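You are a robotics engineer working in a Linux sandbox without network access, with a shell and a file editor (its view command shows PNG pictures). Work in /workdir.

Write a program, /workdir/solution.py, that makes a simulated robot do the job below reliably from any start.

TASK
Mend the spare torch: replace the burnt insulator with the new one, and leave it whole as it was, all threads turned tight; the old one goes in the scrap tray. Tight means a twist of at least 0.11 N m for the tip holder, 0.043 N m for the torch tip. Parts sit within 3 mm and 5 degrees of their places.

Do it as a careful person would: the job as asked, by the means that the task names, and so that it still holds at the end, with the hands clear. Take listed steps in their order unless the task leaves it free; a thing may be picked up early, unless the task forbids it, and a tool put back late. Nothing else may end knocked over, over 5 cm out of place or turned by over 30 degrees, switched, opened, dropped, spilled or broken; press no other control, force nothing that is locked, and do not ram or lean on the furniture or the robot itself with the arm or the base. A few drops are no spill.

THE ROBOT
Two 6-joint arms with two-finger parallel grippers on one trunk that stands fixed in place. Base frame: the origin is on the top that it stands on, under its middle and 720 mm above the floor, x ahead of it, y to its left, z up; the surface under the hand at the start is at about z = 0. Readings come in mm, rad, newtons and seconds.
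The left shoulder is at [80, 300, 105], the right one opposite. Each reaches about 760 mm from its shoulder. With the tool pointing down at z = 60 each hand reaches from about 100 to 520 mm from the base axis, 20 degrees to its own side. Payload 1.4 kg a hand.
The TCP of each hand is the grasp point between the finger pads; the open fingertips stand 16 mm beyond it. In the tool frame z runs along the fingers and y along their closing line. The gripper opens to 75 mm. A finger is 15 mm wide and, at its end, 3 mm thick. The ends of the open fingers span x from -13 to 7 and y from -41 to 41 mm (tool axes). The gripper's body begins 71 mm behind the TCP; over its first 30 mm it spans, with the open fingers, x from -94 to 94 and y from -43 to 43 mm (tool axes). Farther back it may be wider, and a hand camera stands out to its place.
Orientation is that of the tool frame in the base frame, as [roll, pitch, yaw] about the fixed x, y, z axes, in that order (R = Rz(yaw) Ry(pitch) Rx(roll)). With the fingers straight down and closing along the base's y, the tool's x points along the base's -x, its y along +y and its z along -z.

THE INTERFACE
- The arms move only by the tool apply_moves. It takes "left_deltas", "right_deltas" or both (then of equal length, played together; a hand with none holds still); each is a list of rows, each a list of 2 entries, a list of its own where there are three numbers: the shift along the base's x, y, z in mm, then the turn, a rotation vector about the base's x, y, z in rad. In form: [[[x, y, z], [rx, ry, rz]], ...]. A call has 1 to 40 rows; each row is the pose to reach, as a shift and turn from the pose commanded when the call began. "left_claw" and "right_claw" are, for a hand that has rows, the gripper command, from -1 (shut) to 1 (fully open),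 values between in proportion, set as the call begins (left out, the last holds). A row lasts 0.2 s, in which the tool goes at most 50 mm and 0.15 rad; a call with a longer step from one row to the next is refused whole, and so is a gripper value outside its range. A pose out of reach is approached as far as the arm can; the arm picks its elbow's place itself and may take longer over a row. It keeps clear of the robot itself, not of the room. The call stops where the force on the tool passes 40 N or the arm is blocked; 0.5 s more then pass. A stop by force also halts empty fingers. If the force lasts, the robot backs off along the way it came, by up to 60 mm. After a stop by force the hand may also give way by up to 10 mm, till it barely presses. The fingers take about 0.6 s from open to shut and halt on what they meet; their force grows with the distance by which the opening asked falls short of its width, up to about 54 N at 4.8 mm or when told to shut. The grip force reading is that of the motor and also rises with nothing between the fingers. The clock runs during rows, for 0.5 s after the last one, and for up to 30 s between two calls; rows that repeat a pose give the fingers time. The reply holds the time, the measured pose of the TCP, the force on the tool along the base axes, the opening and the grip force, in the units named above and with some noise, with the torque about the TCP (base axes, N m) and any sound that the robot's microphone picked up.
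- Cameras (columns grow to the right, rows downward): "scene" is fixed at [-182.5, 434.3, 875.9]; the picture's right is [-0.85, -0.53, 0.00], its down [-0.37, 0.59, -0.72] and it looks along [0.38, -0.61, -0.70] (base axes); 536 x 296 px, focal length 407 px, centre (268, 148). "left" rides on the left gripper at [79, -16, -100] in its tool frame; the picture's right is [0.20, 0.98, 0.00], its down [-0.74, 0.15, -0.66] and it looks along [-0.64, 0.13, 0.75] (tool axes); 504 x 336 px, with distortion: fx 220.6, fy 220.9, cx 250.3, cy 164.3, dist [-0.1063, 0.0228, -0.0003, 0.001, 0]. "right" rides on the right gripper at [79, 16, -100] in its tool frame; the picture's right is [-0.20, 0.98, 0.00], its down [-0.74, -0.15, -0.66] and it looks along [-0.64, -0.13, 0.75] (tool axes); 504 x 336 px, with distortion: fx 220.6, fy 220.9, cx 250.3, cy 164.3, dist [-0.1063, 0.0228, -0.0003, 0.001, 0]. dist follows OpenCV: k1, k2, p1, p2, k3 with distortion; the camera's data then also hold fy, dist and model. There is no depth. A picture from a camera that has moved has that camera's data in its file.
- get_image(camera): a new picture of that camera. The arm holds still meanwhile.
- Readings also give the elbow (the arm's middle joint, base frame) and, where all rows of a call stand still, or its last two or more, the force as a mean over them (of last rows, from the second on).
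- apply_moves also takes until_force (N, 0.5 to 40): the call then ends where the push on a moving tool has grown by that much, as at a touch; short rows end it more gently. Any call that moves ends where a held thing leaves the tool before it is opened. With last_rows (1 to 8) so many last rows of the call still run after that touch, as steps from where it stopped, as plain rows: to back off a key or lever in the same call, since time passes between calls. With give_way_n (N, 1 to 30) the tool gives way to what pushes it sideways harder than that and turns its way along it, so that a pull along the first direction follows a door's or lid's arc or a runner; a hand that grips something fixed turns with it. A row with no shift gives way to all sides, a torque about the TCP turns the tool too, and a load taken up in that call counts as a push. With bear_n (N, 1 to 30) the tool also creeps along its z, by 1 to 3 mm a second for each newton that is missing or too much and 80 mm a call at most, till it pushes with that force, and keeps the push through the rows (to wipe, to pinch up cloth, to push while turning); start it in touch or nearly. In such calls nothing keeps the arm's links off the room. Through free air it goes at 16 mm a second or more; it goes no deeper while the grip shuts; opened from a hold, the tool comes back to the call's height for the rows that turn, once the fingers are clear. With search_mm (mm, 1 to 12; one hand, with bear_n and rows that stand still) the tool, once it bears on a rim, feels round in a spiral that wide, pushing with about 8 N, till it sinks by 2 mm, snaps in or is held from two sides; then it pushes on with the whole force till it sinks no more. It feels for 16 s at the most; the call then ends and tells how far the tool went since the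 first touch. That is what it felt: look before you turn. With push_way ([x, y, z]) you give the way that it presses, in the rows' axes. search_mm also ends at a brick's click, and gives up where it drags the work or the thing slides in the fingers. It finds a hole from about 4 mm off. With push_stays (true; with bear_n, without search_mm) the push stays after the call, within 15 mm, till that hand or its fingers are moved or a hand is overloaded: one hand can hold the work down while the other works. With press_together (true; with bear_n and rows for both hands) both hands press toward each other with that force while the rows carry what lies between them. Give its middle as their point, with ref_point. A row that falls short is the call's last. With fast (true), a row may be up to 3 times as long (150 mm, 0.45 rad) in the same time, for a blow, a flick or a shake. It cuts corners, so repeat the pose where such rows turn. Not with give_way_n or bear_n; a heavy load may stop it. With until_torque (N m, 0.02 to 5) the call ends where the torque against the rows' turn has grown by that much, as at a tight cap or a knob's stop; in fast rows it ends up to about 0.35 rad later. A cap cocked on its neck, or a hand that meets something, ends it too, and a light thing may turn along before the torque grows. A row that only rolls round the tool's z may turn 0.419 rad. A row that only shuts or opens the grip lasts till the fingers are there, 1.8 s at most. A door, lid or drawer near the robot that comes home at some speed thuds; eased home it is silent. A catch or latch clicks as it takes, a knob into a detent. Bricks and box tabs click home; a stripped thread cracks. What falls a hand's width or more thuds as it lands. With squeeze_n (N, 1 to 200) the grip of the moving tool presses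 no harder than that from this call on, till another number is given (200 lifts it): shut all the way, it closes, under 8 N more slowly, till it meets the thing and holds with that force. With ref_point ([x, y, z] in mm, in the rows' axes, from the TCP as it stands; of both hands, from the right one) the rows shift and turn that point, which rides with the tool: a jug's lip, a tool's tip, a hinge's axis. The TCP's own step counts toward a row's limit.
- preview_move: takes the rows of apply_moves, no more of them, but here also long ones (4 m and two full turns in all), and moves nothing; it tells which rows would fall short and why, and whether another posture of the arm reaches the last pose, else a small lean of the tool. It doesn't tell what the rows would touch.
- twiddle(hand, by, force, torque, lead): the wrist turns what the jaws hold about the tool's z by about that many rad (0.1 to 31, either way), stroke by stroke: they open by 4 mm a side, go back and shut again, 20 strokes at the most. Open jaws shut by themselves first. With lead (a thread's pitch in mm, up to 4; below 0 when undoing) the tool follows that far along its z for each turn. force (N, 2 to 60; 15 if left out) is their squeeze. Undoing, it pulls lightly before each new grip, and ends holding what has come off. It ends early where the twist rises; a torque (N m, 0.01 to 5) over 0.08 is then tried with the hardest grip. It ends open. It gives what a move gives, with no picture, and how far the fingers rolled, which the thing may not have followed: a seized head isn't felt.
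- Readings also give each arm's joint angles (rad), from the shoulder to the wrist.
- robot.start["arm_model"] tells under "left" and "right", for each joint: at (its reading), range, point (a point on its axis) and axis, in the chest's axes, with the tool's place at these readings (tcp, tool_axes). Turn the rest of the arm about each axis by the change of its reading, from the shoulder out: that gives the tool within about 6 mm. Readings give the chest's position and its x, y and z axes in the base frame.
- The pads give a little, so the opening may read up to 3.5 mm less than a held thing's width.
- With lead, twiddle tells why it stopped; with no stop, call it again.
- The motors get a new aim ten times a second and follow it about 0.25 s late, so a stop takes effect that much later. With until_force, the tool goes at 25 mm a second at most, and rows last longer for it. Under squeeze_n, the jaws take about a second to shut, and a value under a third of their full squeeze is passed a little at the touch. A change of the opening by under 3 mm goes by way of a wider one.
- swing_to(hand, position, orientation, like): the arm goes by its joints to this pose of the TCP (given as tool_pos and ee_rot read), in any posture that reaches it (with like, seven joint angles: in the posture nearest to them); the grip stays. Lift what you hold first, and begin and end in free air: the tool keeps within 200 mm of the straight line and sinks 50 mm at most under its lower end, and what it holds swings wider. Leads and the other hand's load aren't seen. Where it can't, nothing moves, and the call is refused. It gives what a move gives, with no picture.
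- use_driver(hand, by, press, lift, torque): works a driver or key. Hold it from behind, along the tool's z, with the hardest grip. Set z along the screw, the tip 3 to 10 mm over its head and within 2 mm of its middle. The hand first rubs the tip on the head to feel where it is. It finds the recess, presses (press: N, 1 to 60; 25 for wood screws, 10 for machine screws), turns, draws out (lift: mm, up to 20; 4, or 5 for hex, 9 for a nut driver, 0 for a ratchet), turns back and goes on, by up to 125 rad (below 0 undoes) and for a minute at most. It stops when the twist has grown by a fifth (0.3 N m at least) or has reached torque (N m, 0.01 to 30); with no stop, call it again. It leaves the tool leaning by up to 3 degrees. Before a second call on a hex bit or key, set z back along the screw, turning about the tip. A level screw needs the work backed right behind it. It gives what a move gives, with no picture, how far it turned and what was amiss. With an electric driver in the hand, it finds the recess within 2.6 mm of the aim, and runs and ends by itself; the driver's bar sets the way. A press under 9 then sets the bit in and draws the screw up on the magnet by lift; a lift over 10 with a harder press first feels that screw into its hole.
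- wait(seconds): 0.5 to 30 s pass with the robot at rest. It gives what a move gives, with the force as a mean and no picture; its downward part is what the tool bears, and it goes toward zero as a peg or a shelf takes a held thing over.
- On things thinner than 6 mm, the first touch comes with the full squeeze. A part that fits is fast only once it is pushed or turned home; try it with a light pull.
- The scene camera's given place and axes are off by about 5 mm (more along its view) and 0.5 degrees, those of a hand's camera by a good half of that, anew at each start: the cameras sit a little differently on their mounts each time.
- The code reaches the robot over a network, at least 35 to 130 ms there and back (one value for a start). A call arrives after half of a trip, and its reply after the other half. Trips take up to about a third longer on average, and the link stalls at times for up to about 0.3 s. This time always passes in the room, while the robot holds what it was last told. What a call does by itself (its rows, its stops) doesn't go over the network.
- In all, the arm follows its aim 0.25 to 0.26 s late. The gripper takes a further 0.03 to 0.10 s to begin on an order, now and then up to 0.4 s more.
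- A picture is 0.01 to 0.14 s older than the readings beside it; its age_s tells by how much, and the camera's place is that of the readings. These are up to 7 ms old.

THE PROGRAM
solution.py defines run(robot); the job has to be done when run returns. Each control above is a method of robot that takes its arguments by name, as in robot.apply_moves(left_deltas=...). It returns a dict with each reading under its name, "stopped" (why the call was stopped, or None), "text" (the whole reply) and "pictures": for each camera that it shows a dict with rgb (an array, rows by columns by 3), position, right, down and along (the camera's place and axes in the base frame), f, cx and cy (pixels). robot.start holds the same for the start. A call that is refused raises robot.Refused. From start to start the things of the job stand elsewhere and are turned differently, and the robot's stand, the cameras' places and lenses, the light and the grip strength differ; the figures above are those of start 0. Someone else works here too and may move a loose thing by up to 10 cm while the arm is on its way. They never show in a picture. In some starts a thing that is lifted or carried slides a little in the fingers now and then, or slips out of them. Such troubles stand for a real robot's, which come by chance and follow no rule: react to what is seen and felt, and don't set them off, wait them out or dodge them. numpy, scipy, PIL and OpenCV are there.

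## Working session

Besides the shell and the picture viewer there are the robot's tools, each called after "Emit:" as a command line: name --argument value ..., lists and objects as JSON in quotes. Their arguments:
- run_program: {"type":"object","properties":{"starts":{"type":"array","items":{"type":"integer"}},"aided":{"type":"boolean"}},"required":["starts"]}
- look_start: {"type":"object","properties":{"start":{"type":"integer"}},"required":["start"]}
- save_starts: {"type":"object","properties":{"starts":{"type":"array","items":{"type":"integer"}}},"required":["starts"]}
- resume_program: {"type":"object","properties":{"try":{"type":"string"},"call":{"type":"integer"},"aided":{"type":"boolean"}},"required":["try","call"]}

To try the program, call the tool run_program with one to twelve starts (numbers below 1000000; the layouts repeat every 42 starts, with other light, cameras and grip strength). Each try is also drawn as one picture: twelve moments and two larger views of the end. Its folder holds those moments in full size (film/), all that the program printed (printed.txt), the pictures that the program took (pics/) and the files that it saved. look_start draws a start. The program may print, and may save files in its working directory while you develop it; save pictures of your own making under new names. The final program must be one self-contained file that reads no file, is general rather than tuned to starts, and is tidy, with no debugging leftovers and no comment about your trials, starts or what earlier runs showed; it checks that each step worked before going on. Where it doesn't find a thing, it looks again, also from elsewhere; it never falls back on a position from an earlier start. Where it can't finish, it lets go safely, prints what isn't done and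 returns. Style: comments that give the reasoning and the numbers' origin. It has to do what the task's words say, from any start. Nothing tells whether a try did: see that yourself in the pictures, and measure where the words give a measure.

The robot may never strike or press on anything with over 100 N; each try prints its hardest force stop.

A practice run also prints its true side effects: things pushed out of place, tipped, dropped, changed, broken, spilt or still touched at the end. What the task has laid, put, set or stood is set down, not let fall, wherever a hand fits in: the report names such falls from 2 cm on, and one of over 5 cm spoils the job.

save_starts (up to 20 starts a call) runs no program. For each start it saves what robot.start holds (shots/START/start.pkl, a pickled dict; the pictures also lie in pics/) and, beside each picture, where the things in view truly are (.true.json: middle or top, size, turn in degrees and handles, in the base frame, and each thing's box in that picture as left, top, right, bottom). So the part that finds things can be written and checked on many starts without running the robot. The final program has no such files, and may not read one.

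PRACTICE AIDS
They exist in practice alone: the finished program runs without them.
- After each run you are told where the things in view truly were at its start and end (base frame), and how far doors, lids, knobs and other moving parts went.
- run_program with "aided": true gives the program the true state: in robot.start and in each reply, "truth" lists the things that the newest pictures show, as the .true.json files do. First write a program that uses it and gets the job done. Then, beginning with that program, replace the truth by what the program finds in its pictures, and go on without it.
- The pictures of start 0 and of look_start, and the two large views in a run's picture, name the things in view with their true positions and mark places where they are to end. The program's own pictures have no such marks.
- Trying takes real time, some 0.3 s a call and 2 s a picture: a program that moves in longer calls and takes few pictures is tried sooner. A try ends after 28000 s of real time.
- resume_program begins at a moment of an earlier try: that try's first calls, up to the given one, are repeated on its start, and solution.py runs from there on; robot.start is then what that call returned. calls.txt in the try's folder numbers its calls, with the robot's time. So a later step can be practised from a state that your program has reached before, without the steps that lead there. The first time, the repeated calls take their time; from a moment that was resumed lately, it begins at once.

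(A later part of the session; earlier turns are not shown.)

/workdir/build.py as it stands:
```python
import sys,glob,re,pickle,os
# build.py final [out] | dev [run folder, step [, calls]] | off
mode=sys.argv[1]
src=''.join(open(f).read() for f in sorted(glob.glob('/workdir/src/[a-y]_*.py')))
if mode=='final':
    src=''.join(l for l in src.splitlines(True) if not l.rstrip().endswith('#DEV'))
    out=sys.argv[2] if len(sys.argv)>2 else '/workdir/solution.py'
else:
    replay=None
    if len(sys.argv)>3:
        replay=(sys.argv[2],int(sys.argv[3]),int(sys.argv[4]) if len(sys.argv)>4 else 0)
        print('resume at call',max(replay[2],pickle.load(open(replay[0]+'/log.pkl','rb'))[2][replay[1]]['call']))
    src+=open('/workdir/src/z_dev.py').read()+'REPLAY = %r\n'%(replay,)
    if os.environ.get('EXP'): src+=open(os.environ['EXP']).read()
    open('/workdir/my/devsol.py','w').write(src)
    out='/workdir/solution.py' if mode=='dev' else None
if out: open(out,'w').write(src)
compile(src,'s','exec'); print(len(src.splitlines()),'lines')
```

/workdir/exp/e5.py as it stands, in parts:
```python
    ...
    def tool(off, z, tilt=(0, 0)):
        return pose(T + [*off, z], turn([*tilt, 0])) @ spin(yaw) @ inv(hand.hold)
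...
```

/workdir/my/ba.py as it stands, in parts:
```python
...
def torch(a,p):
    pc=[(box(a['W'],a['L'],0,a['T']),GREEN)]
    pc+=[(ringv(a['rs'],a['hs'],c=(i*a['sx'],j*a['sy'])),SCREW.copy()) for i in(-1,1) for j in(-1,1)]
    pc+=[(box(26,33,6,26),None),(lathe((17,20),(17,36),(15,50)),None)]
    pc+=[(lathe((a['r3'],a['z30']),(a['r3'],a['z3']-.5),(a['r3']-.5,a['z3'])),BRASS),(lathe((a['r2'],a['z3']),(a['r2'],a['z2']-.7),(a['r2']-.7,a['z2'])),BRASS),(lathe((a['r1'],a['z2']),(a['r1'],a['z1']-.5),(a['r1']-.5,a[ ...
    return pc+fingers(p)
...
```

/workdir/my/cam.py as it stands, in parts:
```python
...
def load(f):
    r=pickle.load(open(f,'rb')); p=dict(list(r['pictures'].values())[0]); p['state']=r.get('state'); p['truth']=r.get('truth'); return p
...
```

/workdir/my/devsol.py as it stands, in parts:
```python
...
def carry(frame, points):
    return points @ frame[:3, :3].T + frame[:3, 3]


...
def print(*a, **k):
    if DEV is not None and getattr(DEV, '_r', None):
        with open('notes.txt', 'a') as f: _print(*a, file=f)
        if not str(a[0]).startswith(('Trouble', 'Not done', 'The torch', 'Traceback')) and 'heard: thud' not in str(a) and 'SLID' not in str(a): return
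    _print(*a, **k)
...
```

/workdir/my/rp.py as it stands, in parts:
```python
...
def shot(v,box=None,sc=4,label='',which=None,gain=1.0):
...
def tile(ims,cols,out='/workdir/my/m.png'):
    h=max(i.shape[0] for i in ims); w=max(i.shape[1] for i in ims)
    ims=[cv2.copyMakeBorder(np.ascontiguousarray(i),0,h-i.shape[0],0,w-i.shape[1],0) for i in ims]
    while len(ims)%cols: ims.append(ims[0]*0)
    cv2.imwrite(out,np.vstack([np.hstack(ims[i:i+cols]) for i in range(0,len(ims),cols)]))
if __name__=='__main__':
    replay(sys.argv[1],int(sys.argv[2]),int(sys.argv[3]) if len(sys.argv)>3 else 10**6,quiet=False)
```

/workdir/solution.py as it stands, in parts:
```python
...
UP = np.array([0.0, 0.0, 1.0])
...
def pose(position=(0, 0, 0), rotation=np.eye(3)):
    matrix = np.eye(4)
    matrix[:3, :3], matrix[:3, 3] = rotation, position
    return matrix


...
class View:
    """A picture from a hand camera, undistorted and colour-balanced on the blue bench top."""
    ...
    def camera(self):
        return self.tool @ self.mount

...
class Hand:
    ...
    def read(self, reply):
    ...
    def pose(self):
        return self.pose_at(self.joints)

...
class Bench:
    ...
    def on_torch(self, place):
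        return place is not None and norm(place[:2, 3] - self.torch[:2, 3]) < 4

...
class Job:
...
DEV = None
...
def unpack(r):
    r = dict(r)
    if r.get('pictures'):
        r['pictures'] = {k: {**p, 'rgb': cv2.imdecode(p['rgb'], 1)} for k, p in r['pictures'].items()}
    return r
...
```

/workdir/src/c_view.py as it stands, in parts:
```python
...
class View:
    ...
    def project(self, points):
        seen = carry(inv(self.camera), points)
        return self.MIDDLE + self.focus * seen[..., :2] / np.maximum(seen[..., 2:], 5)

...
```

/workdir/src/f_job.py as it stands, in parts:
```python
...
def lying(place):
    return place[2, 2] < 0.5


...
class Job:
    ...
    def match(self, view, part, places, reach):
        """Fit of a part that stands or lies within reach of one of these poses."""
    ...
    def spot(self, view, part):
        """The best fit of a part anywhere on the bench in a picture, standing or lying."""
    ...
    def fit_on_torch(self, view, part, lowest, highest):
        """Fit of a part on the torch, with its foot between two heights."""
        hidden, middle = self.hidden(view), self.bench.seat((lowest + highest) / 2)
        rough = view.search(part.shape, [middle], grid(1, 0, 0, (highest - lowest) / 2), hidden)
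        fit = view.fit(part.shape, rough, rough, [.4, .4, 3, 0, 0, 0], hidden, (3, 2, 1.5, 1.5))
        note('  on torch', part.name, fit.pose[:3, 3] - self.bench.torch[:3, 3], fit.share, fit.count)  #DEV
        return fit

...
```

```bash
cd /workdir; cat > my/dump.py <<'EOF'
"""dump.py run... : replay a run with its own code; keep the state at each picture"""
import sys,importlib.util,io,contextlib,pickle,copy,os
for run in sys.argv[1:]:
    spec=importlib.util.spec_from_file_location('m',f'/workdir/runs/{run}/solution.py'); m=importlib.util.module_from_spec(spec); sys.modules['m']=m; spec.loader.exec_module(m)
    out=[]; obs=m.Job.observe
    def o(job,carve=True):
        v=obs(job,carve); h=job.hand; b=job.bench
        if b.torch is not None:
            out.append(copy.deepcopy(dict(call=len(m.DEV.log),side=h.side,tool=v.tool,mount=v.mount,opening=v.opening,anchored=v.anchored,torch=b.torch,tray=b.tray,
              places={p.name:p.place for p in b.parts},held=h.part and h.part.name,hold=h.hold,first_hold=h.first_hold)))
        return v
    m.Job.observe=o
    step=min(pickle.load(open(f'/workdir/runs/{run}/log.pkl','rb'))[2])
    with contextlib.redirect_stdout(io.StringIO()): m.run(None,(f'runs/{run}',step,10**6))
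    pickle.dump(out,open(f'/workdir/runs/{run}/views.pkl','wb')); print(run,len(out))
EOF
cat >> my/rp.py <<'EOF'
def states(run):
    """yields (job, view, state, truth in the job's frame)"""
    start,log,_=pickle.load(open(f'/workdir/runs/{run}/log.pkl','rb'))
    class R: pass
    R.start=unpack(start); job=Job(R)
    class D: log=[]
    devsol.DEV=D
    t0=[t for t in start.get('truth',[]) if t['name']=='torch nozzle']
    for s in pickle.load(open(f'/workdir/runs/{run}/views.pkl','rb')):
        r=unpack(log[s['call']-1][2]); job.hand=h=job.hands[s['side']=='left']; b=job.bench
        v=View(r['pictures'][s['side']],s['tool'],s['mount'],s['opening']); v.anchored=s['anchored']
        b.torch,b.tray=s['torch'],s['tray']; h.part=None; h.hold=s['hold']; h.first_hold=s['first_hold']; h.opening=s['opening']
        for p in b.parts:
            p.place=s['places'][p.name]
            if p.name==s['held']: h.part=p
        T={t['name'].replace('torch nozzle','nozzle'):(np.array(t['centre'])-[*t0[0]['centre'][:2],0],t.get('tilt',0)) for t in r.get('truth',[]) if 'centre' in t} if t0 else {}
        yield job,v,s,T
EOF
python - <<'EOF'
s=open('/workdir/my/rp.py').read()
a=s.index("if __name__"); b=s.index("def states")
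open('/workdir/my/rp.py','w').write(s[:a]+s[b:]+s[a:b])
EOF
export OMP_NUM_THREADS=1; (python my/dump.py 027_start48 027_start49 027_start43 & python my/dump.py 027_start50 027_start64 026_start16; wait)
python build.py off
cat > my/t1.py <<'EOF'
import sys; sys.path.insert(0,'/workdir/my')
from rp import *
devsol.note=lambda *a:None
R={}
for run in sys.argv[1:]:
  for job,v,s,T in states(run):
    b=job.bench
    if not v.anchored or job.hand.part: continue
    d=norm(v.camera[:3,3]-b.torch[:3,3]-80*UP)
    on=[p for p in b.parts if b.on_torch(p.place)]
    names=[p.name for p in on]
    top=on[0] if on else None
    if on and set(names)>={'new insulator'}: top=[p for p in (job.nozzle,job.holder,job.diffuser,job.new) if p in on][0]
    nxt={None:[job.new,job.burnt],job.new:[job.diffuser],job.burnt:[job.diffuser],job.diffuser:[job.holder],job.holder:[job.nozzle],job.nozzle:[]}[top]
    for p,present in [(p,False) for p in nxt]+([(top,True)] if top else []):
        f=job.fit_on_torch(v,p,p.seat-2,max(p.rims)+2)
        R.setdefault((p.name,present,'near' if d<220 else 'far'),[]).append((f.share,f.count,f.pose[2,3]-p.seat))
for k in sorted(R):
    a=np.array(R[k]); print(k,len(a),'share',np.percentile(a[:,0],[0,10,50,90,100]).round(2),'count',np.percentile(a[:,1],[0,50]),'dz',np.percentile(a[:,2],[0,10,50,90,100]).round(1))
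EOF
python my/t1.py 027_start48 027_start49 027_start43 027_start50 027_start64 026_start16
```

```text
027_start50 48
027_start64 84
026_start16 66
027_start48 79
027_start49 94
027_start43 69
1679 lines
('burnt insulator', False, 'far') 23 share [0.   0.34 0.51 0.61 1.  ] count [ 0. 60.] dz [-2.4 -2.  -1.5 16.4 25.6]
('burnt insulator', False, 'near') 14 share [0.   0.07 0.32 0.46 0.54] count [ 0. 71.] dz [-1.7 -1.7 -1.3 13.1 15.6]
('burnt insulator', True, 'near') 13 share [0.29 0.45 0.54 0.65 0.71] count [ 69. 109.] dz [-1.8 -0.3  0.6 14.3 15.9]
('gas diffuser', False, 'near') 23 share [0.   0.17 0.33 0.53 0.57] count [  0. 120.] dz [-3.2 -3.  -1.5 18.9 21.4]
('gas diffuser', True, 'far') 27 share [0.   0.82 0.9  1.   1.  ] count [ 0. 50.] dz [-1.5 -0.1  0.1  0.5  1.3]
('gas diffuser', True, 'near') 28 share [0.   0.46 0.77 0.89 0.99] count [  0. 116.] dz [-2.3 -1.5 -0.4  0.1 17.2]
('new insulator', False, 'far') 23 share [0.   0.19 0.35 0.46 0.79] count [ 0. 60.] dz [-3.2 -2.5 -0.9 16.2 26.5]
('new insulator', False, 'near') 14 share [0.   0.03 0.24 0.33 0.35] count [ 0. 68.] dz [-1.9 -1.8  7.1 16.  21.7]
('new insulator', True, 'near') 10 share [0.   0.48 0.74 0.82 0.96] count [  0.  103.5] dz [-1.5 -0.9 -0.5 -0.2 -0. ]
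('nozzle', False, 'far') 1 share [0. 0. 0. 0. 0.] count [0. 0.] dz [-2. -2. -2. -2. -2.]
('nozzle', False, 'near') 92 share [0.   0.2  0.27 0.3  0.41] count [  0. 178.] dz [-4.2 -2.9 -1.7  5.4 19.3]
('nozzle', True, 'far') 25 share [0.55 0.67 0.76 0.96 1.  ] count [ 19. 109.] dz [-6.1 -6.  -1.7  0.5  0.9]
('nozzle', True, 'near') 18 share [0.74 0.79 0.82 0.85 0.86] count [159.  173.5] dz [-1.5 -1.1  0.   0.4  0.5]
('tip holder', False, 'far') 27 share [0.   0.   0.28 0.49 0.54] count [ 0. 63.] dz [-2.6 -2.3 -1.9  2.7  3. ]
('tip holder', False, 'near') 28 share [0.   0.07 0.2  0.39 0.68] count [  0. 122.] dz [-4.1 -2.9 -1.   4.  10. ]
('tip holder', True, 'far') 1 share [0. 0. 0. 0. 0.] count [0. 0.] dz [-2. -2. -2. -2. -2.]
('tip holder', True, 'near') 92 share [0.   0.61 0.68 0.78 0.92] count [  0. 137.] dz [-2.6 -0.9  0.5  2.3  3.5]
```

```bash
cd /workdir; cat > my/t1.py <<'EOF'
import sys; sys.path.insert(0,'/workdir/my')
from rp import *
import time
devsol.note=lambda *a:None
R={}; ims=[]
for run in sys.argv[1:]:
  for job,v,s,T in states(run):
    b=job.bench
    if job.hand.part or v.tool[2,3]<125 or s['call']%3==0 and run!='027_start48': continue
    for p in b.parts:
        if b.on_torch(p.place) or p.name not in T or T[p.name][0][2]>50: continue
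        keep=p.place; p.place=None; t=time.time(); f=job.spot(v,p); p.place=keep
        if f.pose is None or f.count<15: R.setdefault((p.name,'none'),[]).append((0,0,0,time.time()-t)); continue
        e=norm(carry(f.pose,p.height/2*UP if p is not job.holder else 11*UP)-b.torch[:3,3]-T[p.name][0])
        ok=e<15 and lying(f.pose)==(T[p.name][1]>45)
        R.setdefault((p.name,'right' if ok else 'pose' if e<30 else 'WRONG'),[]).append((f.share,f.count,e,time.time()-t))
        if not ok and f.share>.55 and len(ims)<12:
            uv=v.project(f.pose[:3,3]).astype(int); x,y=np.clip(uv-[50,50],0,[500,300]); v.drawn=[]; job.match(v,p,[f.pose],1)
            ims.append(shot(v,(x,y,x+100,y+100),3,f'{p.name[:8]} {f.share:.2f} {f.count} {run[-2:]}/{s["call"]}'))
for k in sorted(R):
    a=np.array(R[k]); print(k,len(a),'share',np.percentile(a[:,0],[0,10,50,90,100]).round(2),'count',np.percentile(a[:,1],[0,50]),'err',np.percentile(a[:,2],[50,90]).round(1),'t',a[:,3].mean().round(2))
if ims: tile(ims,4,f'/workdir/my/m{sys.argv[1][-2:]}.png')
EOF
export OMP_NUM_THREADS=1; (python my/t1.py 027_start48 027_start49  027_start43 > my/ps1.txt & python my/t1.py 027_start50 027_start64 026_start16 > my/ps2.txt; wait); cat my/ps1.txt; echo; cat my/ps2.txt; python -c "
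import cv2,numpy as np,os
a=[cv2.imread(f) for f in ('my/m48.png','my/m50.png') if os.path.exists(f)]
cv2.imwrite('my/m.png',np.vstack(a))"
```

```text
('burnt insulator', 'WRONG') 6 share [0.43 0.46 0.8  0.88 0.91] count [15. 22.] err [226. 276.] t 0.21
('burnt insulator', 'pose') 3 share [0.62 0.64 0.73 0.77 0.78] count [30. 34.] err [ 8.6 14.5] t 0.34
('burnt insulator', 'right') 6 share [0.68 0.71 0.77 0.84 0.85] count [34. 35.] err [4.9 7.6] t 0.27
('gas diffuser', 'WRONG') 6 share [0.34 0.35 0.57 0.79 0.86] count [21. 44.] err [181.7 230.7] t 0.21
('gas diffuser', 'right') 6 share [0.74 0.76 0.84 0.9  0.91] count [69. 74.] err [3. 5.] t 0.32
('new insulator', 'WRONG') 4 share [0.79 0.81 0.86 0.89 0.9 ] count [32. 41.] err [32.6 34. ] t 0.04
('new insulator', 'none') 28 share [0. 0. 0. 0. 0.] count [0. 0.] err [0. 0.] t 0.01
('new insulator', 'pose') 21 share [0.63 0.67 0.78 0.87 0.88] count [22. 32.] err [11.1 24.9] t 0.06
('new insulator', 'right') 34 share [0.57 0.64 0.79 0.9  0.99] count [20. 49.] err [ 9.5 13.6] t 0.06
('nozzle', 'WRONG') 34 share [0.17 0.3  0.48 0.69 0.95] count [21.  97.5] err [317.7 399.5] t 1.52
('nozzle', 'none') 3 share [0. 0. 0. 0. 0.] count [0. 0.] err [0. 0.] t 0.0
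('nozzle', 'pose') 5 share [0.78 0.82 0.91 0.95 0.97] count [30. 66.] err [27.4 27.8] t 1.29
('nozzle', 'right') 35 share [0.66 0.73 0.82 0.98 1.  ] count [38. 94.] err [6.3 7.6] t 2.01
('tip holder', 'WRONG') 20 share [0.24 0.35 0.44 0.54 0.6 ] count [25.  66.5] err [243.  337.3] t 0.35
('tip holder', 'none') 3 share [0. 0. 0. 0. 0.] count [0. 0.] err [0. 0.] t 0.0
('tip holder', 'pose') 7 share [0.49 0.5  0.55 0.76 0.79] count [38. 57.] err [19.  20.6] t 0.47
('tip holder', 'right') 38 share [0.34 0.52 0.66 0.95 1.  ] count [41. 67.] err [3.7 7.6] t 0.55

('burnt insulator', 'WRONG') 5 share [0.19 0.3  0.57 0.78 0.8 ] count [25. 26.] err [510.5 537. ] t 0.14
('burnt insulator', 'none') 1 share [0. 0. 0. 0. 0.] count [0. 0.] err [0. 0.] t 0.0
('burnt insulator', 'pose') 6 share [0.69 0.7  0.78 0.86 0.88] count [25. 33.] err [ 7.3 17.6] t 0.2
('burnt insulator', 'right') 3 share [0.73 0.74 0.77 0.79 0.79] count [22. 34.] err [2.4 3.6] t 0.16
('gas diffuser', 'WRONG') 4 share [0.49 0.54 0.76 0.87 0.88] count [24.  29.5] err [280.1 310.6] t 0.18
('gas diffuser', 'right') 7 share [0.67 0.79 0.93 0.96 0.97] count [21. 69.] err [6.5 8.1] t 0.15
('new insulator', 'none') 13 share [0. 0. 0. 0. 0.] count [0. 0.] err [0. 0.] t 0.02
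('new insulator', 'pose') 7 share [0.55 0.61 0.72 0.88 0.89] count [20. 32.] err [5.  6.4] t 0.06
('new insulator', 'right') 11 share [0.53 0.54 0.69 0.95 1.  ] count [20. 67.] err [1.7 4.1] t 0.06
('nozzle', 'WRONG') 8 share [0.18 0.3  0.52 0.63 0.72] count [18.  64.5] err [335.9 415.6] t 1.52
('nozzle', 'none') 1 share [0. 0. 0. 0. 0.] count [0. 0.] err [0. 0.] t 0.0
('nozzle', 'right') 16 share [0.4  0.58 0.73 0.98 1.  ] count [ 55. 124.] err [1.9 4.6] t 1.3
('tip holder', 'WRONG') 1 share [0.38 0.38 0.38 0.38 0.38] count [66. 66.] err [300.4 300.4] t 0.29
('tip holder', 'right') 12 share [0.71 0.82 0.9  0.98 0.99] count [32. 59.] err [1.9 2.9] t 0.47
```

View /workdir/my/m.png

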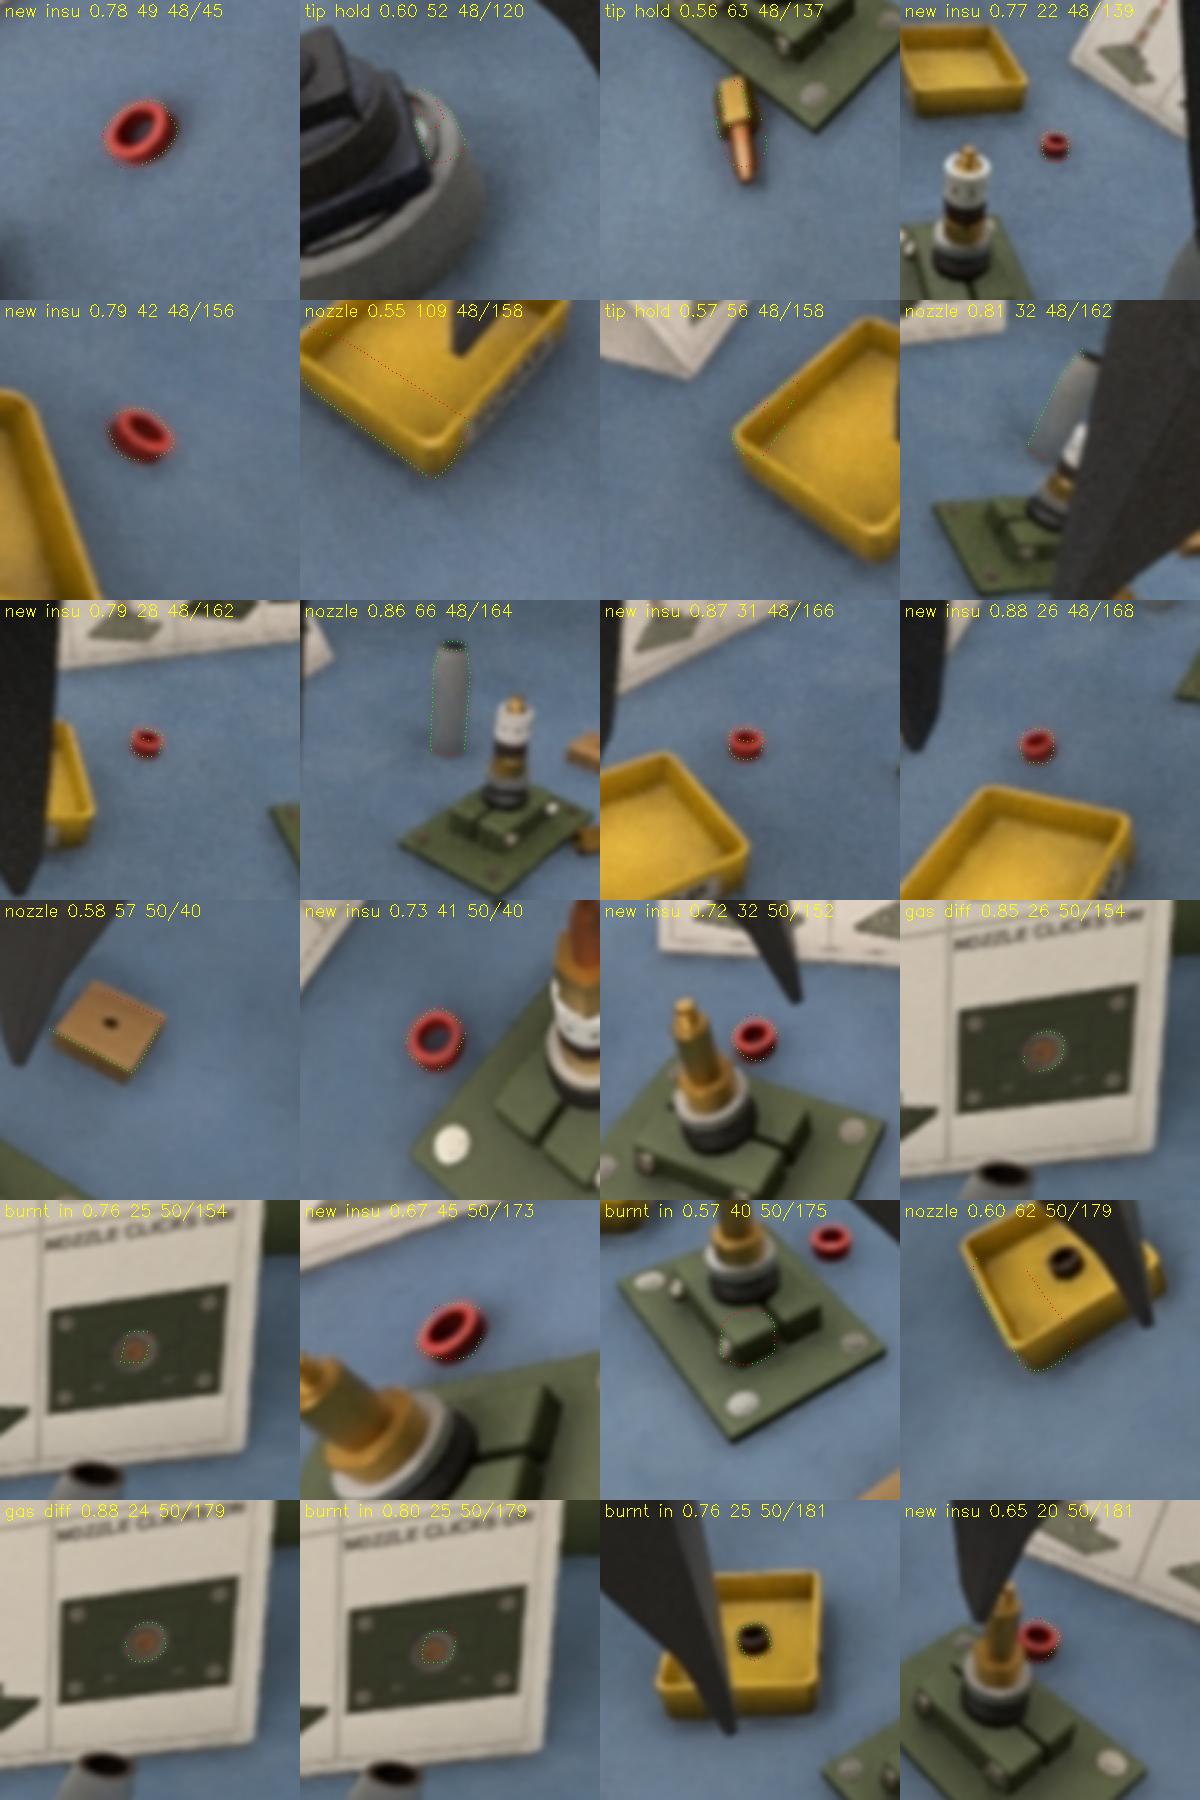

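```bash
cd /workdir && ls && wc -l src/* src_bak1/* && cat src/a_head.py src/b_things.py
```

```text
build.py
exp
my
pics
runs
shots
solution.py
src
src_bak1
start0
    95 src/a_head.py
   116 src/b_things.py
   181 src/c_view.py
   246 src/d_hand.py
   119 src/e_bench.py
   846 src/f_job.py
    75 src/z_dev.py
    95 src_bak1/a_head.py
   111 src_bak1/b_things.py
   181 src_bak1/c_view.py
   246 src_bak1/d_hand.py
   109 src_bak1/e_bench.py
   771 src_bak1/f_job.py
    75 src_bak1/z_dev.py
  3266 total
"""Mend the spare torch: swap its burnt insulator for the new one and put it together again.

From the stem up the torch is: insulator, gas diffuser, tip holder (the tip rides in it) and
nozzle.  The parts come off in turn and stand on the bench, the burnt insulator goes in the scrap
tray, and they go back on in reverse order.

The arm's readings are off by millimetres and degrees, so all fine work is guided by the hand
camera: outlines of known shapes are fitted to the picture's edges.  The torch's base plate is the
landmark that tells where the hand truly is.  The last millimetre is found by feel.

Lengths are in mm, angles in rad, forces in N.  A pose is a 4 x 4 matrix.
"""
from collections import namedtuple
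from itertools import product

import cv2
import numpy as np
from numpy.linalg import inv, norm
from scipy.ndimage import map_coordinates
from scipy.spatial.transform import Rotation


class Trouble(Exception):
    """A step did not work."""


# ------------------------------------------------------------------------------------- geometry

UP = np.array([0.0, 0.0, 1.0])


def turn(vector):
    return Rotation.from_rotvec(vector).as_matrix()


def pose(position=(0, 0, 0), rotation=np.eye(3)):
    matrix = np.eye(4)
    matrix[:3, :3], matrix[:3, 3] = rotation, position
    return matrix


def spin(angle):
    """A turn about the z axis, as a pose."""
    return pose(rotation=turn(angle * UP))


def carry(frame, points):
    return points @ frame[:3, :3].T + frame[:3, 3]


def gap(start, end):
    """Shift and rotation vector, in the outer axes, that take one pose to the other."""
    rotation = Rotation.from_matrix(end[:3, :3] @ start[:3, :3].T)
    return np.r_[end[:3, 3] - start[:3, 3], rotation.as_rotvec()]


def nudged(start, step):
    return pose(start[:3, 3] + step[:3], turn(step[3:]) @ start[:3, :3])


def raised(start, height):
    return pose(height * UP) @ start


def pointing_down(yaw, lean=0.0):
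    """Tool axes with the fingers down, leaning away from the camera's side."""
    return turn(yaw * UP) @ turn([0, -lean, 0]) @ np.diag([-1.0, 1.0, -1.0])


def yaw_of(tool):
    return np.arctan2(-tool[0, 1], tool[1, 1])


def wrapped(angle):
    return (angle + np.pi) % (2 * np.pi) - np.pi


def grid(step, x, y=0, z=0):
    """Offsets on a grid that reaches so far to both sides along each axis."""
    axes = [step * np.arange(-int(half / step), int(half / step) + 1) for half in (x, y, z)]
    return np.stack(np.meshgrid(*axes), -1).reshape(-1, 3).astype(float)


def lathe(*profile, sides=40):
    """Corners of a turned body, from (radius, height) pairs."""
    angles = np.arange(sides) * 2 * np.pi / sides
    return np.vstack([np.c_[r * np.cos(angles), r * np.sin(angles), np.full(sides, z)]
                      for r, z in profile])


def box(half_x, half_y, bottom, top):
    return np.array([[i * half_x, j * half_y, z]
                     for z in (bottom, top) for i in (-1, 1) for j in (-1, 1)], float)


# --------------------------------------------------------------------------------------- things
# A shape is a list of convex pieces, (corners, key); later pieces hide earlier ones.  The key is
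# a weighting of red, green and blue that rises from the piece to what lies round it.  All sizes
# were measured in pictures from the hand cameras.

GREEN = (-0.65, 0, 1)       # blind to shadows on the blue bench
YELLOW = (-0.7, 0, 0.7)
RED = (-0.7, 0.7, 0)
BRIGHT = (0, 0, -1)
WHITE = (-1, 0, 0.4)
DARK = (0.3, 0.4, 0.3)
FINGER = (-0.5, 0, 1)
ANY_EDGE = (0, 0, 0)        # metal mirrors its surroundings, so any step in colour counts
NO_EDGE = None              # the piece only hides others

PLATE = box(40.16, 60.17, 2.44, 6.19)
BOLTS = [lathe((6.15, 8.93)) + [28 * i, 48 * j, 0] for i in (-1, 1) for j in (-1, 1)]
CLAMP = box(25, 32, 6, 26)
COLLAR = lathe((16.5, 20), (16.5, 36), (14.5, 50))
TORCH_BASE = ([(PLATE, GREEN)] + [(bolt, BRIGHT) for bolt in BOLTS]
              + [(CLAMP, NO_EDGE), (COLLAR, NO_EDGE)])
STEM = lathe((10.8, 50), (10.8, 62), (6.8, 91), (3.9, 100))
STEM_TOP = 100.0
TRAY = [(box(55, 45, 0, 28), YELLOW)]
TRAY_FLOOR = 4.0
TRUNK = ((55, 45), (34, 100), (20, 400))        # radius and height of its steps
ARM_FOOT, IDLE_ARM = (72, 130), (100, 400)      # the robot keeps a hand out of these cylinders
PITCH = 1.25                                    # of the tip holder's thread
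THREAD_START = 96.0                             # height of the holder's foot before it bites


class Part:
    """A turned part of the torch.  Its frame has the origin in the middle of its foot.

    seat: height of the foot on the torch.  rims: heights of the edges on which it can catch when
    put on, each with the tilt that it has room for there.  pinch: height over the foot at which the
    finger pads take it.  upending: the same when it lies, and a tilt from which it rights itself.
    """

    def __init__(self, name, shape, seat, rims, pinch, width, squeeze, upending=None):
        self.name, self.shape, self.seat, self.rims = name, shape, seat, rims
        self.pinch, self.width, self.squeeze, self.upending = pinch, width, squeeze, upending
        self.body = [piece for piece in shape if np.ptp(piece[0][:, 2])]    # without the bore's rim
        self.corners = np.vstack([corners for corners, _ in shape])
        self.height = self.corners[:, 2].max()
        self.radius = norm(self.corners[:, :2], axis=1).max()
        self.place = None       # pose on the bench or the torch; None while held or lost


def ring(height, key):
    return [(lathe((10.5, 0), (10.5, height)), key), (lathe((7.1, height)), ANY_EDGE)]


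def torch_parts():
    """The parts from the top down, and the new insulator.

    The fingertips end 6 mm beyond the pinch, so they stay 3.5 mm or more clear of what is below.
    The nozzle is taken low, since it has to rise 90 mm and the arm reaches only so high; 8 mm
    lower, its top would meet the palm.
    """
    nozzle = [(lathe((14.45, 0), (14.45, 67.2), (10.27, 88)), ANY_EDGE), (lathe((10.27, 88)), DARK)]
    holder = [(lathe((9.2, 0), (9.2, 22)), ANY_EDGE),
              (lathe((4.83, 22), (4.83, 39.9), (2.87, 46)), ANY_EDGE)]
    insulator = dict(seat=62, rims={91: 0.18}, pinch=9.5, width=21, squeeze=25, upending=(6, 0.35))
    return (Part('nozzle', nozzle, seat=50, rims={114: 0.16, 92: 0.1}, pinch=22, width=29,
                 squeeze=45, upending=(50, 0)),
            Part('tip holder', holder, seat=92, rims={100: 0.18}, pinch=11, width=18.5, squeeze=45,
                 upending=(16, 0.2)),
            Part('gas diffuser', ring(18, WHITE),
                 **dict(insulator, seat=74, pinch=11, upending=(9, 0.35))),
            Part('burnt insulator', ring(12, ANY_EDGE), **insulator),
            Part('new insulator', ring(12, RED), **insulator))


def torch_tip():
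    """The tip is never taken out of its holder, only tried for tightness."""
    return Part('torch tip', [(lathe((4.83, 0), (2.87, 24)), ANY_EDGE)], seat=114, rims={},
                pinch=10, width=9.7, squeeze=30)


PINCH_POINT = np.array([0.0, 0.0, 10.0])        # in the tool frame, 6 mm short of the fingertips
FULLY_OPEN = 75.0


def finger_piece(side, opening, *sections):
    """Part of a finger, from cross-sections (z, least x, greatest x, thickness) in tool axes."""
    return np.array([[x, side * (opening / 2 + 0.25 + y), z]
                     for z, *xs, thickness in sections for x in xs for y in (0, thickness)])


def gripper_shape(opening):
    tips = [finger_piece(side, opening, (16, -4.85, 6, 2.73), (-20, -37.4, 7.48, 8.12))
            for side in (-1, 1)]
    roots = [finger_piece(side, opening, (-7, -28, 9, 9), (-50, -90, 12, 47), (-66, -90, 12, 47))
             for side in (-1, 1)]
    rail = box(53, 60, -85, -65) - [41, 0, 0]
    return [(tip, FINGER) for tip in tips] + [(piece, NO_EDGE) for piece in roots + [rail]]


def gripper_points(opening):
    """Points on the underside of the hand, about 8 mm apart, to test for room."""
    def patch(x0, x1, y0, y1, z):
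        return [(x, y, z) for x in np.linspace(x0, x1, int((x1 - x0) / 8) + 2)
                for y in np.linspace(y0, y1, int((y1 - y0) / 8) + 2)]

    half, finger = opening / 2, []
    for z in np.linspace(16, -45, 10):
        back, front, thickness = (np.interp(-z, [-16, 20, 45], values)
                                  for values in ([-5, -37, -90], [6, 8, 12], [3, 8, 47]))
        finger += patch(back, front, half, half + thickness, z)
    body = patch(-94, 12, -half - 47, half + 47, -55)
    camera = patch(60, 94, -32, 32, -85) + patch(12, 60, -32, 32, -110)
    wrist = lathe(*((45, z) for z in range(-130, -250, -15)), sides=24)
    return np.vstack([finger, np.multiply(finger, [1, -1, 1]), body, camera, wrist])
```

```bash
cd /workdir && cat src/c_view.py
```

```text
# --------------------------------------------------------------------------------------- seeing

Fit = namedtuple('Fit', 'pose share count')     # share of the outline's points that met an edge
NO_FIT = Fit(None, 0.0, 0)


class View:
    """A picture from a hand camera, undistorted and colour-balanced on the blue bench top."""

    SIZE = (600, 400)                           # room for the picture once it is undistorted
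    MIDDLE = np.array([300.0, 200.0])
    BENCH_COLOUR = np.array([95.0, 112.0, 130.0])

    def __init__(self, picture, tool, mount, opening):
        self.tool, self.mount, self.opening, self.focus = tool, mount, opening, picture['f']
        self.drawn = []  #DEV
        self.anchored = False       # whether the torch's plate has told where the camera truly is
        lens = np.array([[self.focus, 0, picture['cx']],
                         [0, picture.get('fy', self.focus), picture['cy']], [0, 0, 1]])
        ideal = np.array([[self.focus, 0, self.MIDDLE[0]], [0, self.focus, self.MIDDLE[1]],
                          [0, 0, 1]])
        maps = cv2.initUndistortRectifyMap(lens, np.array(picture.get('dist', np.zeros(5)), float),
                                           None, ideal, self.SIZE, cv2.CV_32FC1)
        rgb = np.asarray(picture['rgb'], np.float32)
        rgb *= (self.BENCH_COLOUR / self.bench_colour(rgb)).astype(np.float32)
        self.image = cv2.remap(cv2.GaussianBlur(rgb, (0, 0), 0.6), *maps, cv2.INTER_CUBIC)
        self.valid = cv2.erode(cv2.remap(np.ones(rgb.shape[:2], np.uint8), *maps,
                                         cv2.INTER_NEAREST), np.ones((7, 7), np.uint8)) > 0
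        red, green, blue = np.moveaxis(cv2.GaussianBlur(self.image, (0, 0), 0.8), 2, 0)
        # The bench has blue = 1.37 red, in light and in shade; grey things have about 1.
        self.bench = (blue > 1.17 * red) & (blue > 1.05 * green) & (blue > 55)
        self.colours = {GREEN: (green > 1.2 * blue) & (green > red) & (green > 30),
                        YELLOW: (green > 1.8 * blue) & (green > 0.65 * red) & (red > 90),
                        RED: (red > 1.6 * green) & (red > 1.4 * blue) & (red > 70)}

    @staticmethod
    def bench_colour(rgb):
        """The bench is the bluest large thing in sight."""
        pixels = rgb[::4, ::4].reshape(-1, 3)
        pixels = pixels[pixels[:, 2] > 60]
        blueness = pixels[:, 2] / (pixels[:, 0] + 1)
        return np.median(pixels[blueness > 0.93 * np.percentile(blueness, 85)], 0)

    @property
    def camera(self):
        return self.tool @ self.mount

    def project(self, points):
        seen = carry(inv(self.camera), points)
        return self.MIDDLE + self.focus * seen[..., :2] / np.maximum(seen[..., 2:], 5)

    def on_level(self, pixels, height):
        """Where the rays through these pixels meet a level plane; nan if they never do."""
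        rays = np.c_[(pixels - self.MIDDLE) / self.focus, np.ones(len(pixels))]
        rays, origin = rays @ self.camera[:3, :3].T, self.camera[:3, 3]
        drop = np.where(rays[:, 2] < -0.1, rays[:, 2], np.nan)
        return origin + rays * ((height - origin[2]) / drop)[:, None]

    def sample(self, image, pixels):
        columns = np.clip(np.rint(pixels[..., 0]), 0, self.SIZE[0] - 1).astype(int)
        rows = np.clip(np.rint(pixels[..., 1]), 0, self.SIZE[1] - 1).astype(int)
        return image[rows, columns]

    def fingers(self, back_to=-np.inf):
        """The pieces of the gripper, as far back from the camera as to a plane of the tool's x."""
        return [carry(self.tool, np.maximum(corners, [back_to, -np.inf, -np.inf]))
                for corners, _ in gripper_shape(self.opening)]

    def open_sight(self, hidden):
        """Mask of the pixels that none of these convex bodies covers."""
        covered = np.zeros(self.valid.shape, np.uint8)
        for corners in hidden:
            hull = cv2.convexHull(np.rint(self.project(corners)).astype(np.int32))
            cv2.fillConvexPoly(covered, hull, 1)
        return self.valid & (cv2.dilate(covered, np.ones((3, 3), np.uint8)) == 0)

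    def outline(self, shape, place):
        """Points along the shape's outline, with their outward normals in the picture and keys."""
        hulls, found = [], []
        for corners, _ in shape:
            corners = carry(place, corners)
            pixels = self.project(corners)
            order = cv2.convexHull(pixels.astype(np.float32), returnPoints=False)[:, 0]
            sides = np.roll(pixels[order], -1, 0) - pixels[order]
            lengths = norm(sides, axis=1) + 1e-9
            hulls.append((corners[order], pixels[order], lengths,
                          sides[:, ::-1] * [1, -1] / lengths[:, None]))
        for index, ((_, key), (corners, _, lengths, normals)) in enumerate(zip(shape, hulls)):
            if key is NO_EDGE:
                continue
            ends = np.cumsum(lengths)
            along = np.arange(0, ends[-1] - 1e-6, max(1.5, ends[-1] / 400))
            side = np.searchsorted(ends, along, 'right')
            back = ((ends[side] - along) / lengths[side])[:, None]
            points = corners[side] * back + corners[(side + 1) % len(corners)] * (1 - back)
            pixels, free = self.project(points), np.ones(len(points), bool)
            for _, rim, _, outward in hulls[index + 1:]:
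                free &= (pixels @ outward.T - (rim * outward).sum(1)).max(1) > 1.5
            found.append((points[free], normals[side][free], np.tile(key, (free.sum(), 1))))
        return [np.vstack(column) for column in zip(*found)]

    @staticmethod
    def contrast(change, keys):
        """How much a change of colour, from inside to outside, is like the edge looked for."""
        unkeyed = np.hypot(0.5 * change.mean(-1), change[..., 2] - change[..., 0])
        return np.where(keys.any(-1), (change * keys).sum(-1), unkeyed)

    def search(self, shape, places, offsets, hidden):
        """Of these poses, each shifted by each offset, the one whose outline meets most edges."""
        sight, best = self.open_sight(hidden), (-np.inf, None)
        for place in places:
            points, normals, keys = (values[::2] for values in self.outline(shape, place))
            pixels = self.project(points + offsets[:, None])
            change = (self.sample(self.image, pixels + 2 * normals)
                      - self.sample(self.image, pixels - 2 * normals))
            edges = np.clip(self.contrast(change, keys), -25, 25) * self.sample(sight, pixels)
            scores = edges.mean(1)
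            if scores.max() > best[0]:
                best = scores.max(), pose(offsets[scores.argmax()]) @ place
        return best[1]

    def edges(self, pixels, normals, keys, reach):
        """Distance along each normal to the best edge within reach, and a weight for it."""
        steps = np.arange(-reach - 1.5, reach + 1.51, 0.5)
        x, y = np.moveaxis(pixels[:, None] + normals[:, None] * steps[:, None], 2, 0)
        profile = np.stack([map_coordinates(self.image[..., c], [y, x], order=1)
                            for c in range(3)], -1)
        slope, steps = self.contrast(profile[:, 4:] - profile[:, :-4], keys[:, None]), steps[2:-2]
        before, here, after = slope[:, :-2], slope[:, 1:-1], slope[:, 2:]
        peaks = np.where((here >= before) & (here > after) & (here > 6), here, 0)
        best = (np.sqrt(peaks) * np.exp(-0.5 * (steps[1:-1] / reach) ** 2)).argmax(1)
        before, here, after, peaks = (values[np.arange(len(best)), best]
                                      for values in (before, here, after, peaks))
        vertex = 0.25 * (before - after) / np.minimum(before - 2 * here + after, -1e-6)
        return steps[1:-1][best] + np.clip(vertex, -0.5, 0.5), np.minimum(peaks / 20, 1)

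    def fit(self, shape, place, frame, spread, hidden, reaches=(4, 3, 2, 1.5, 1.5)):
        """Move a shape onto the picture's edges.

        It may shift along and turn about the axes of frame; spread holds the six standard
        deviations with which it is expected to.  reaches: how far (px) each round looks for edges.
        """
        sight, spread, state = self.open_sight(hidden), np.array(spread, float), np.zeros(6)
        to_camera, fitted = inv(self.camera), place
        for reach in reaches:
            points, normals, keys = self.outline(shape, fitted)
            visible = self.sample(sight, self.project(points))
            if visible.sum() < 12:
                return Fit(place, 0.0, 0)
            points, normals, keys = points[visible], normals[visible], keys[visible]
            miss, weights = self.edges(self.project(points), normals, keys, reach)
            seen = carry(to_camera, points)
            pull = np.c_[normals, -(normals * seen[:, :2]).sum(1) / seen[:, 2]]
            pull = self.focus / seen[:, 2:] * pull @ (to_camera @ frame)[:3, :3]
            slopes = np.c_[pull, np.cross(carry(inv(frame), points), pull)] * spread
            step = np.zeros(6)
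            for _ in range(4):
                # Cauchy weights: edges that belong to something else count for little.
                robust = weights / (1 + ((miss - slopes @ step) / (0.3 * reach)) ** 2)
                weighted = slopes.T * robust / (0.5 * reach) ** 2
                step = np.linalg.solve(weighted @ slopes + np.eye(6), weighted @ miss - state)
            state += step
            shift, rotation = np.split(state * spread, 2)
            fitted = frame @ pose(shift, turn(rotation)) @ inv(frame) @ place
        met = (weights > 0.35) & (np.abs(miss - slopes @ step) < 0.9)
        self.drawn.append((self.project(points), met))  #DEV
        return Fit(fitted, met.mean(), len(met))

    def patches(self, mask, height, least, most):
        """Middles of the patches of a mask that cover so many mm2 of the plane at a height."""
        mask = cv2.morphologyEx(mask.astype(np.uint8), cv2.MORPH_CLOSE, np.ones((3, 3), np.uint8))
        found = []
        for contour in cv2.findContours(mask, cv2.RETR_EXTERNAL, cv2.CHAIN_APPROX_SIMPLE)[0]:
            rim = self.on_level(cv2.convexHull(contour)[:, 0].astype(float), height)
            if len(rim) > 2 and (norm(rim, axis=1) < 800).all():
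                moments = cv2.moments(rim[:, :2].astype(np.float32))
                if least < moments['m00'] < most:
                    found.append(np.array([moments['m10'], moments['m01'], 0]) / moments['m00'])
        return found
```

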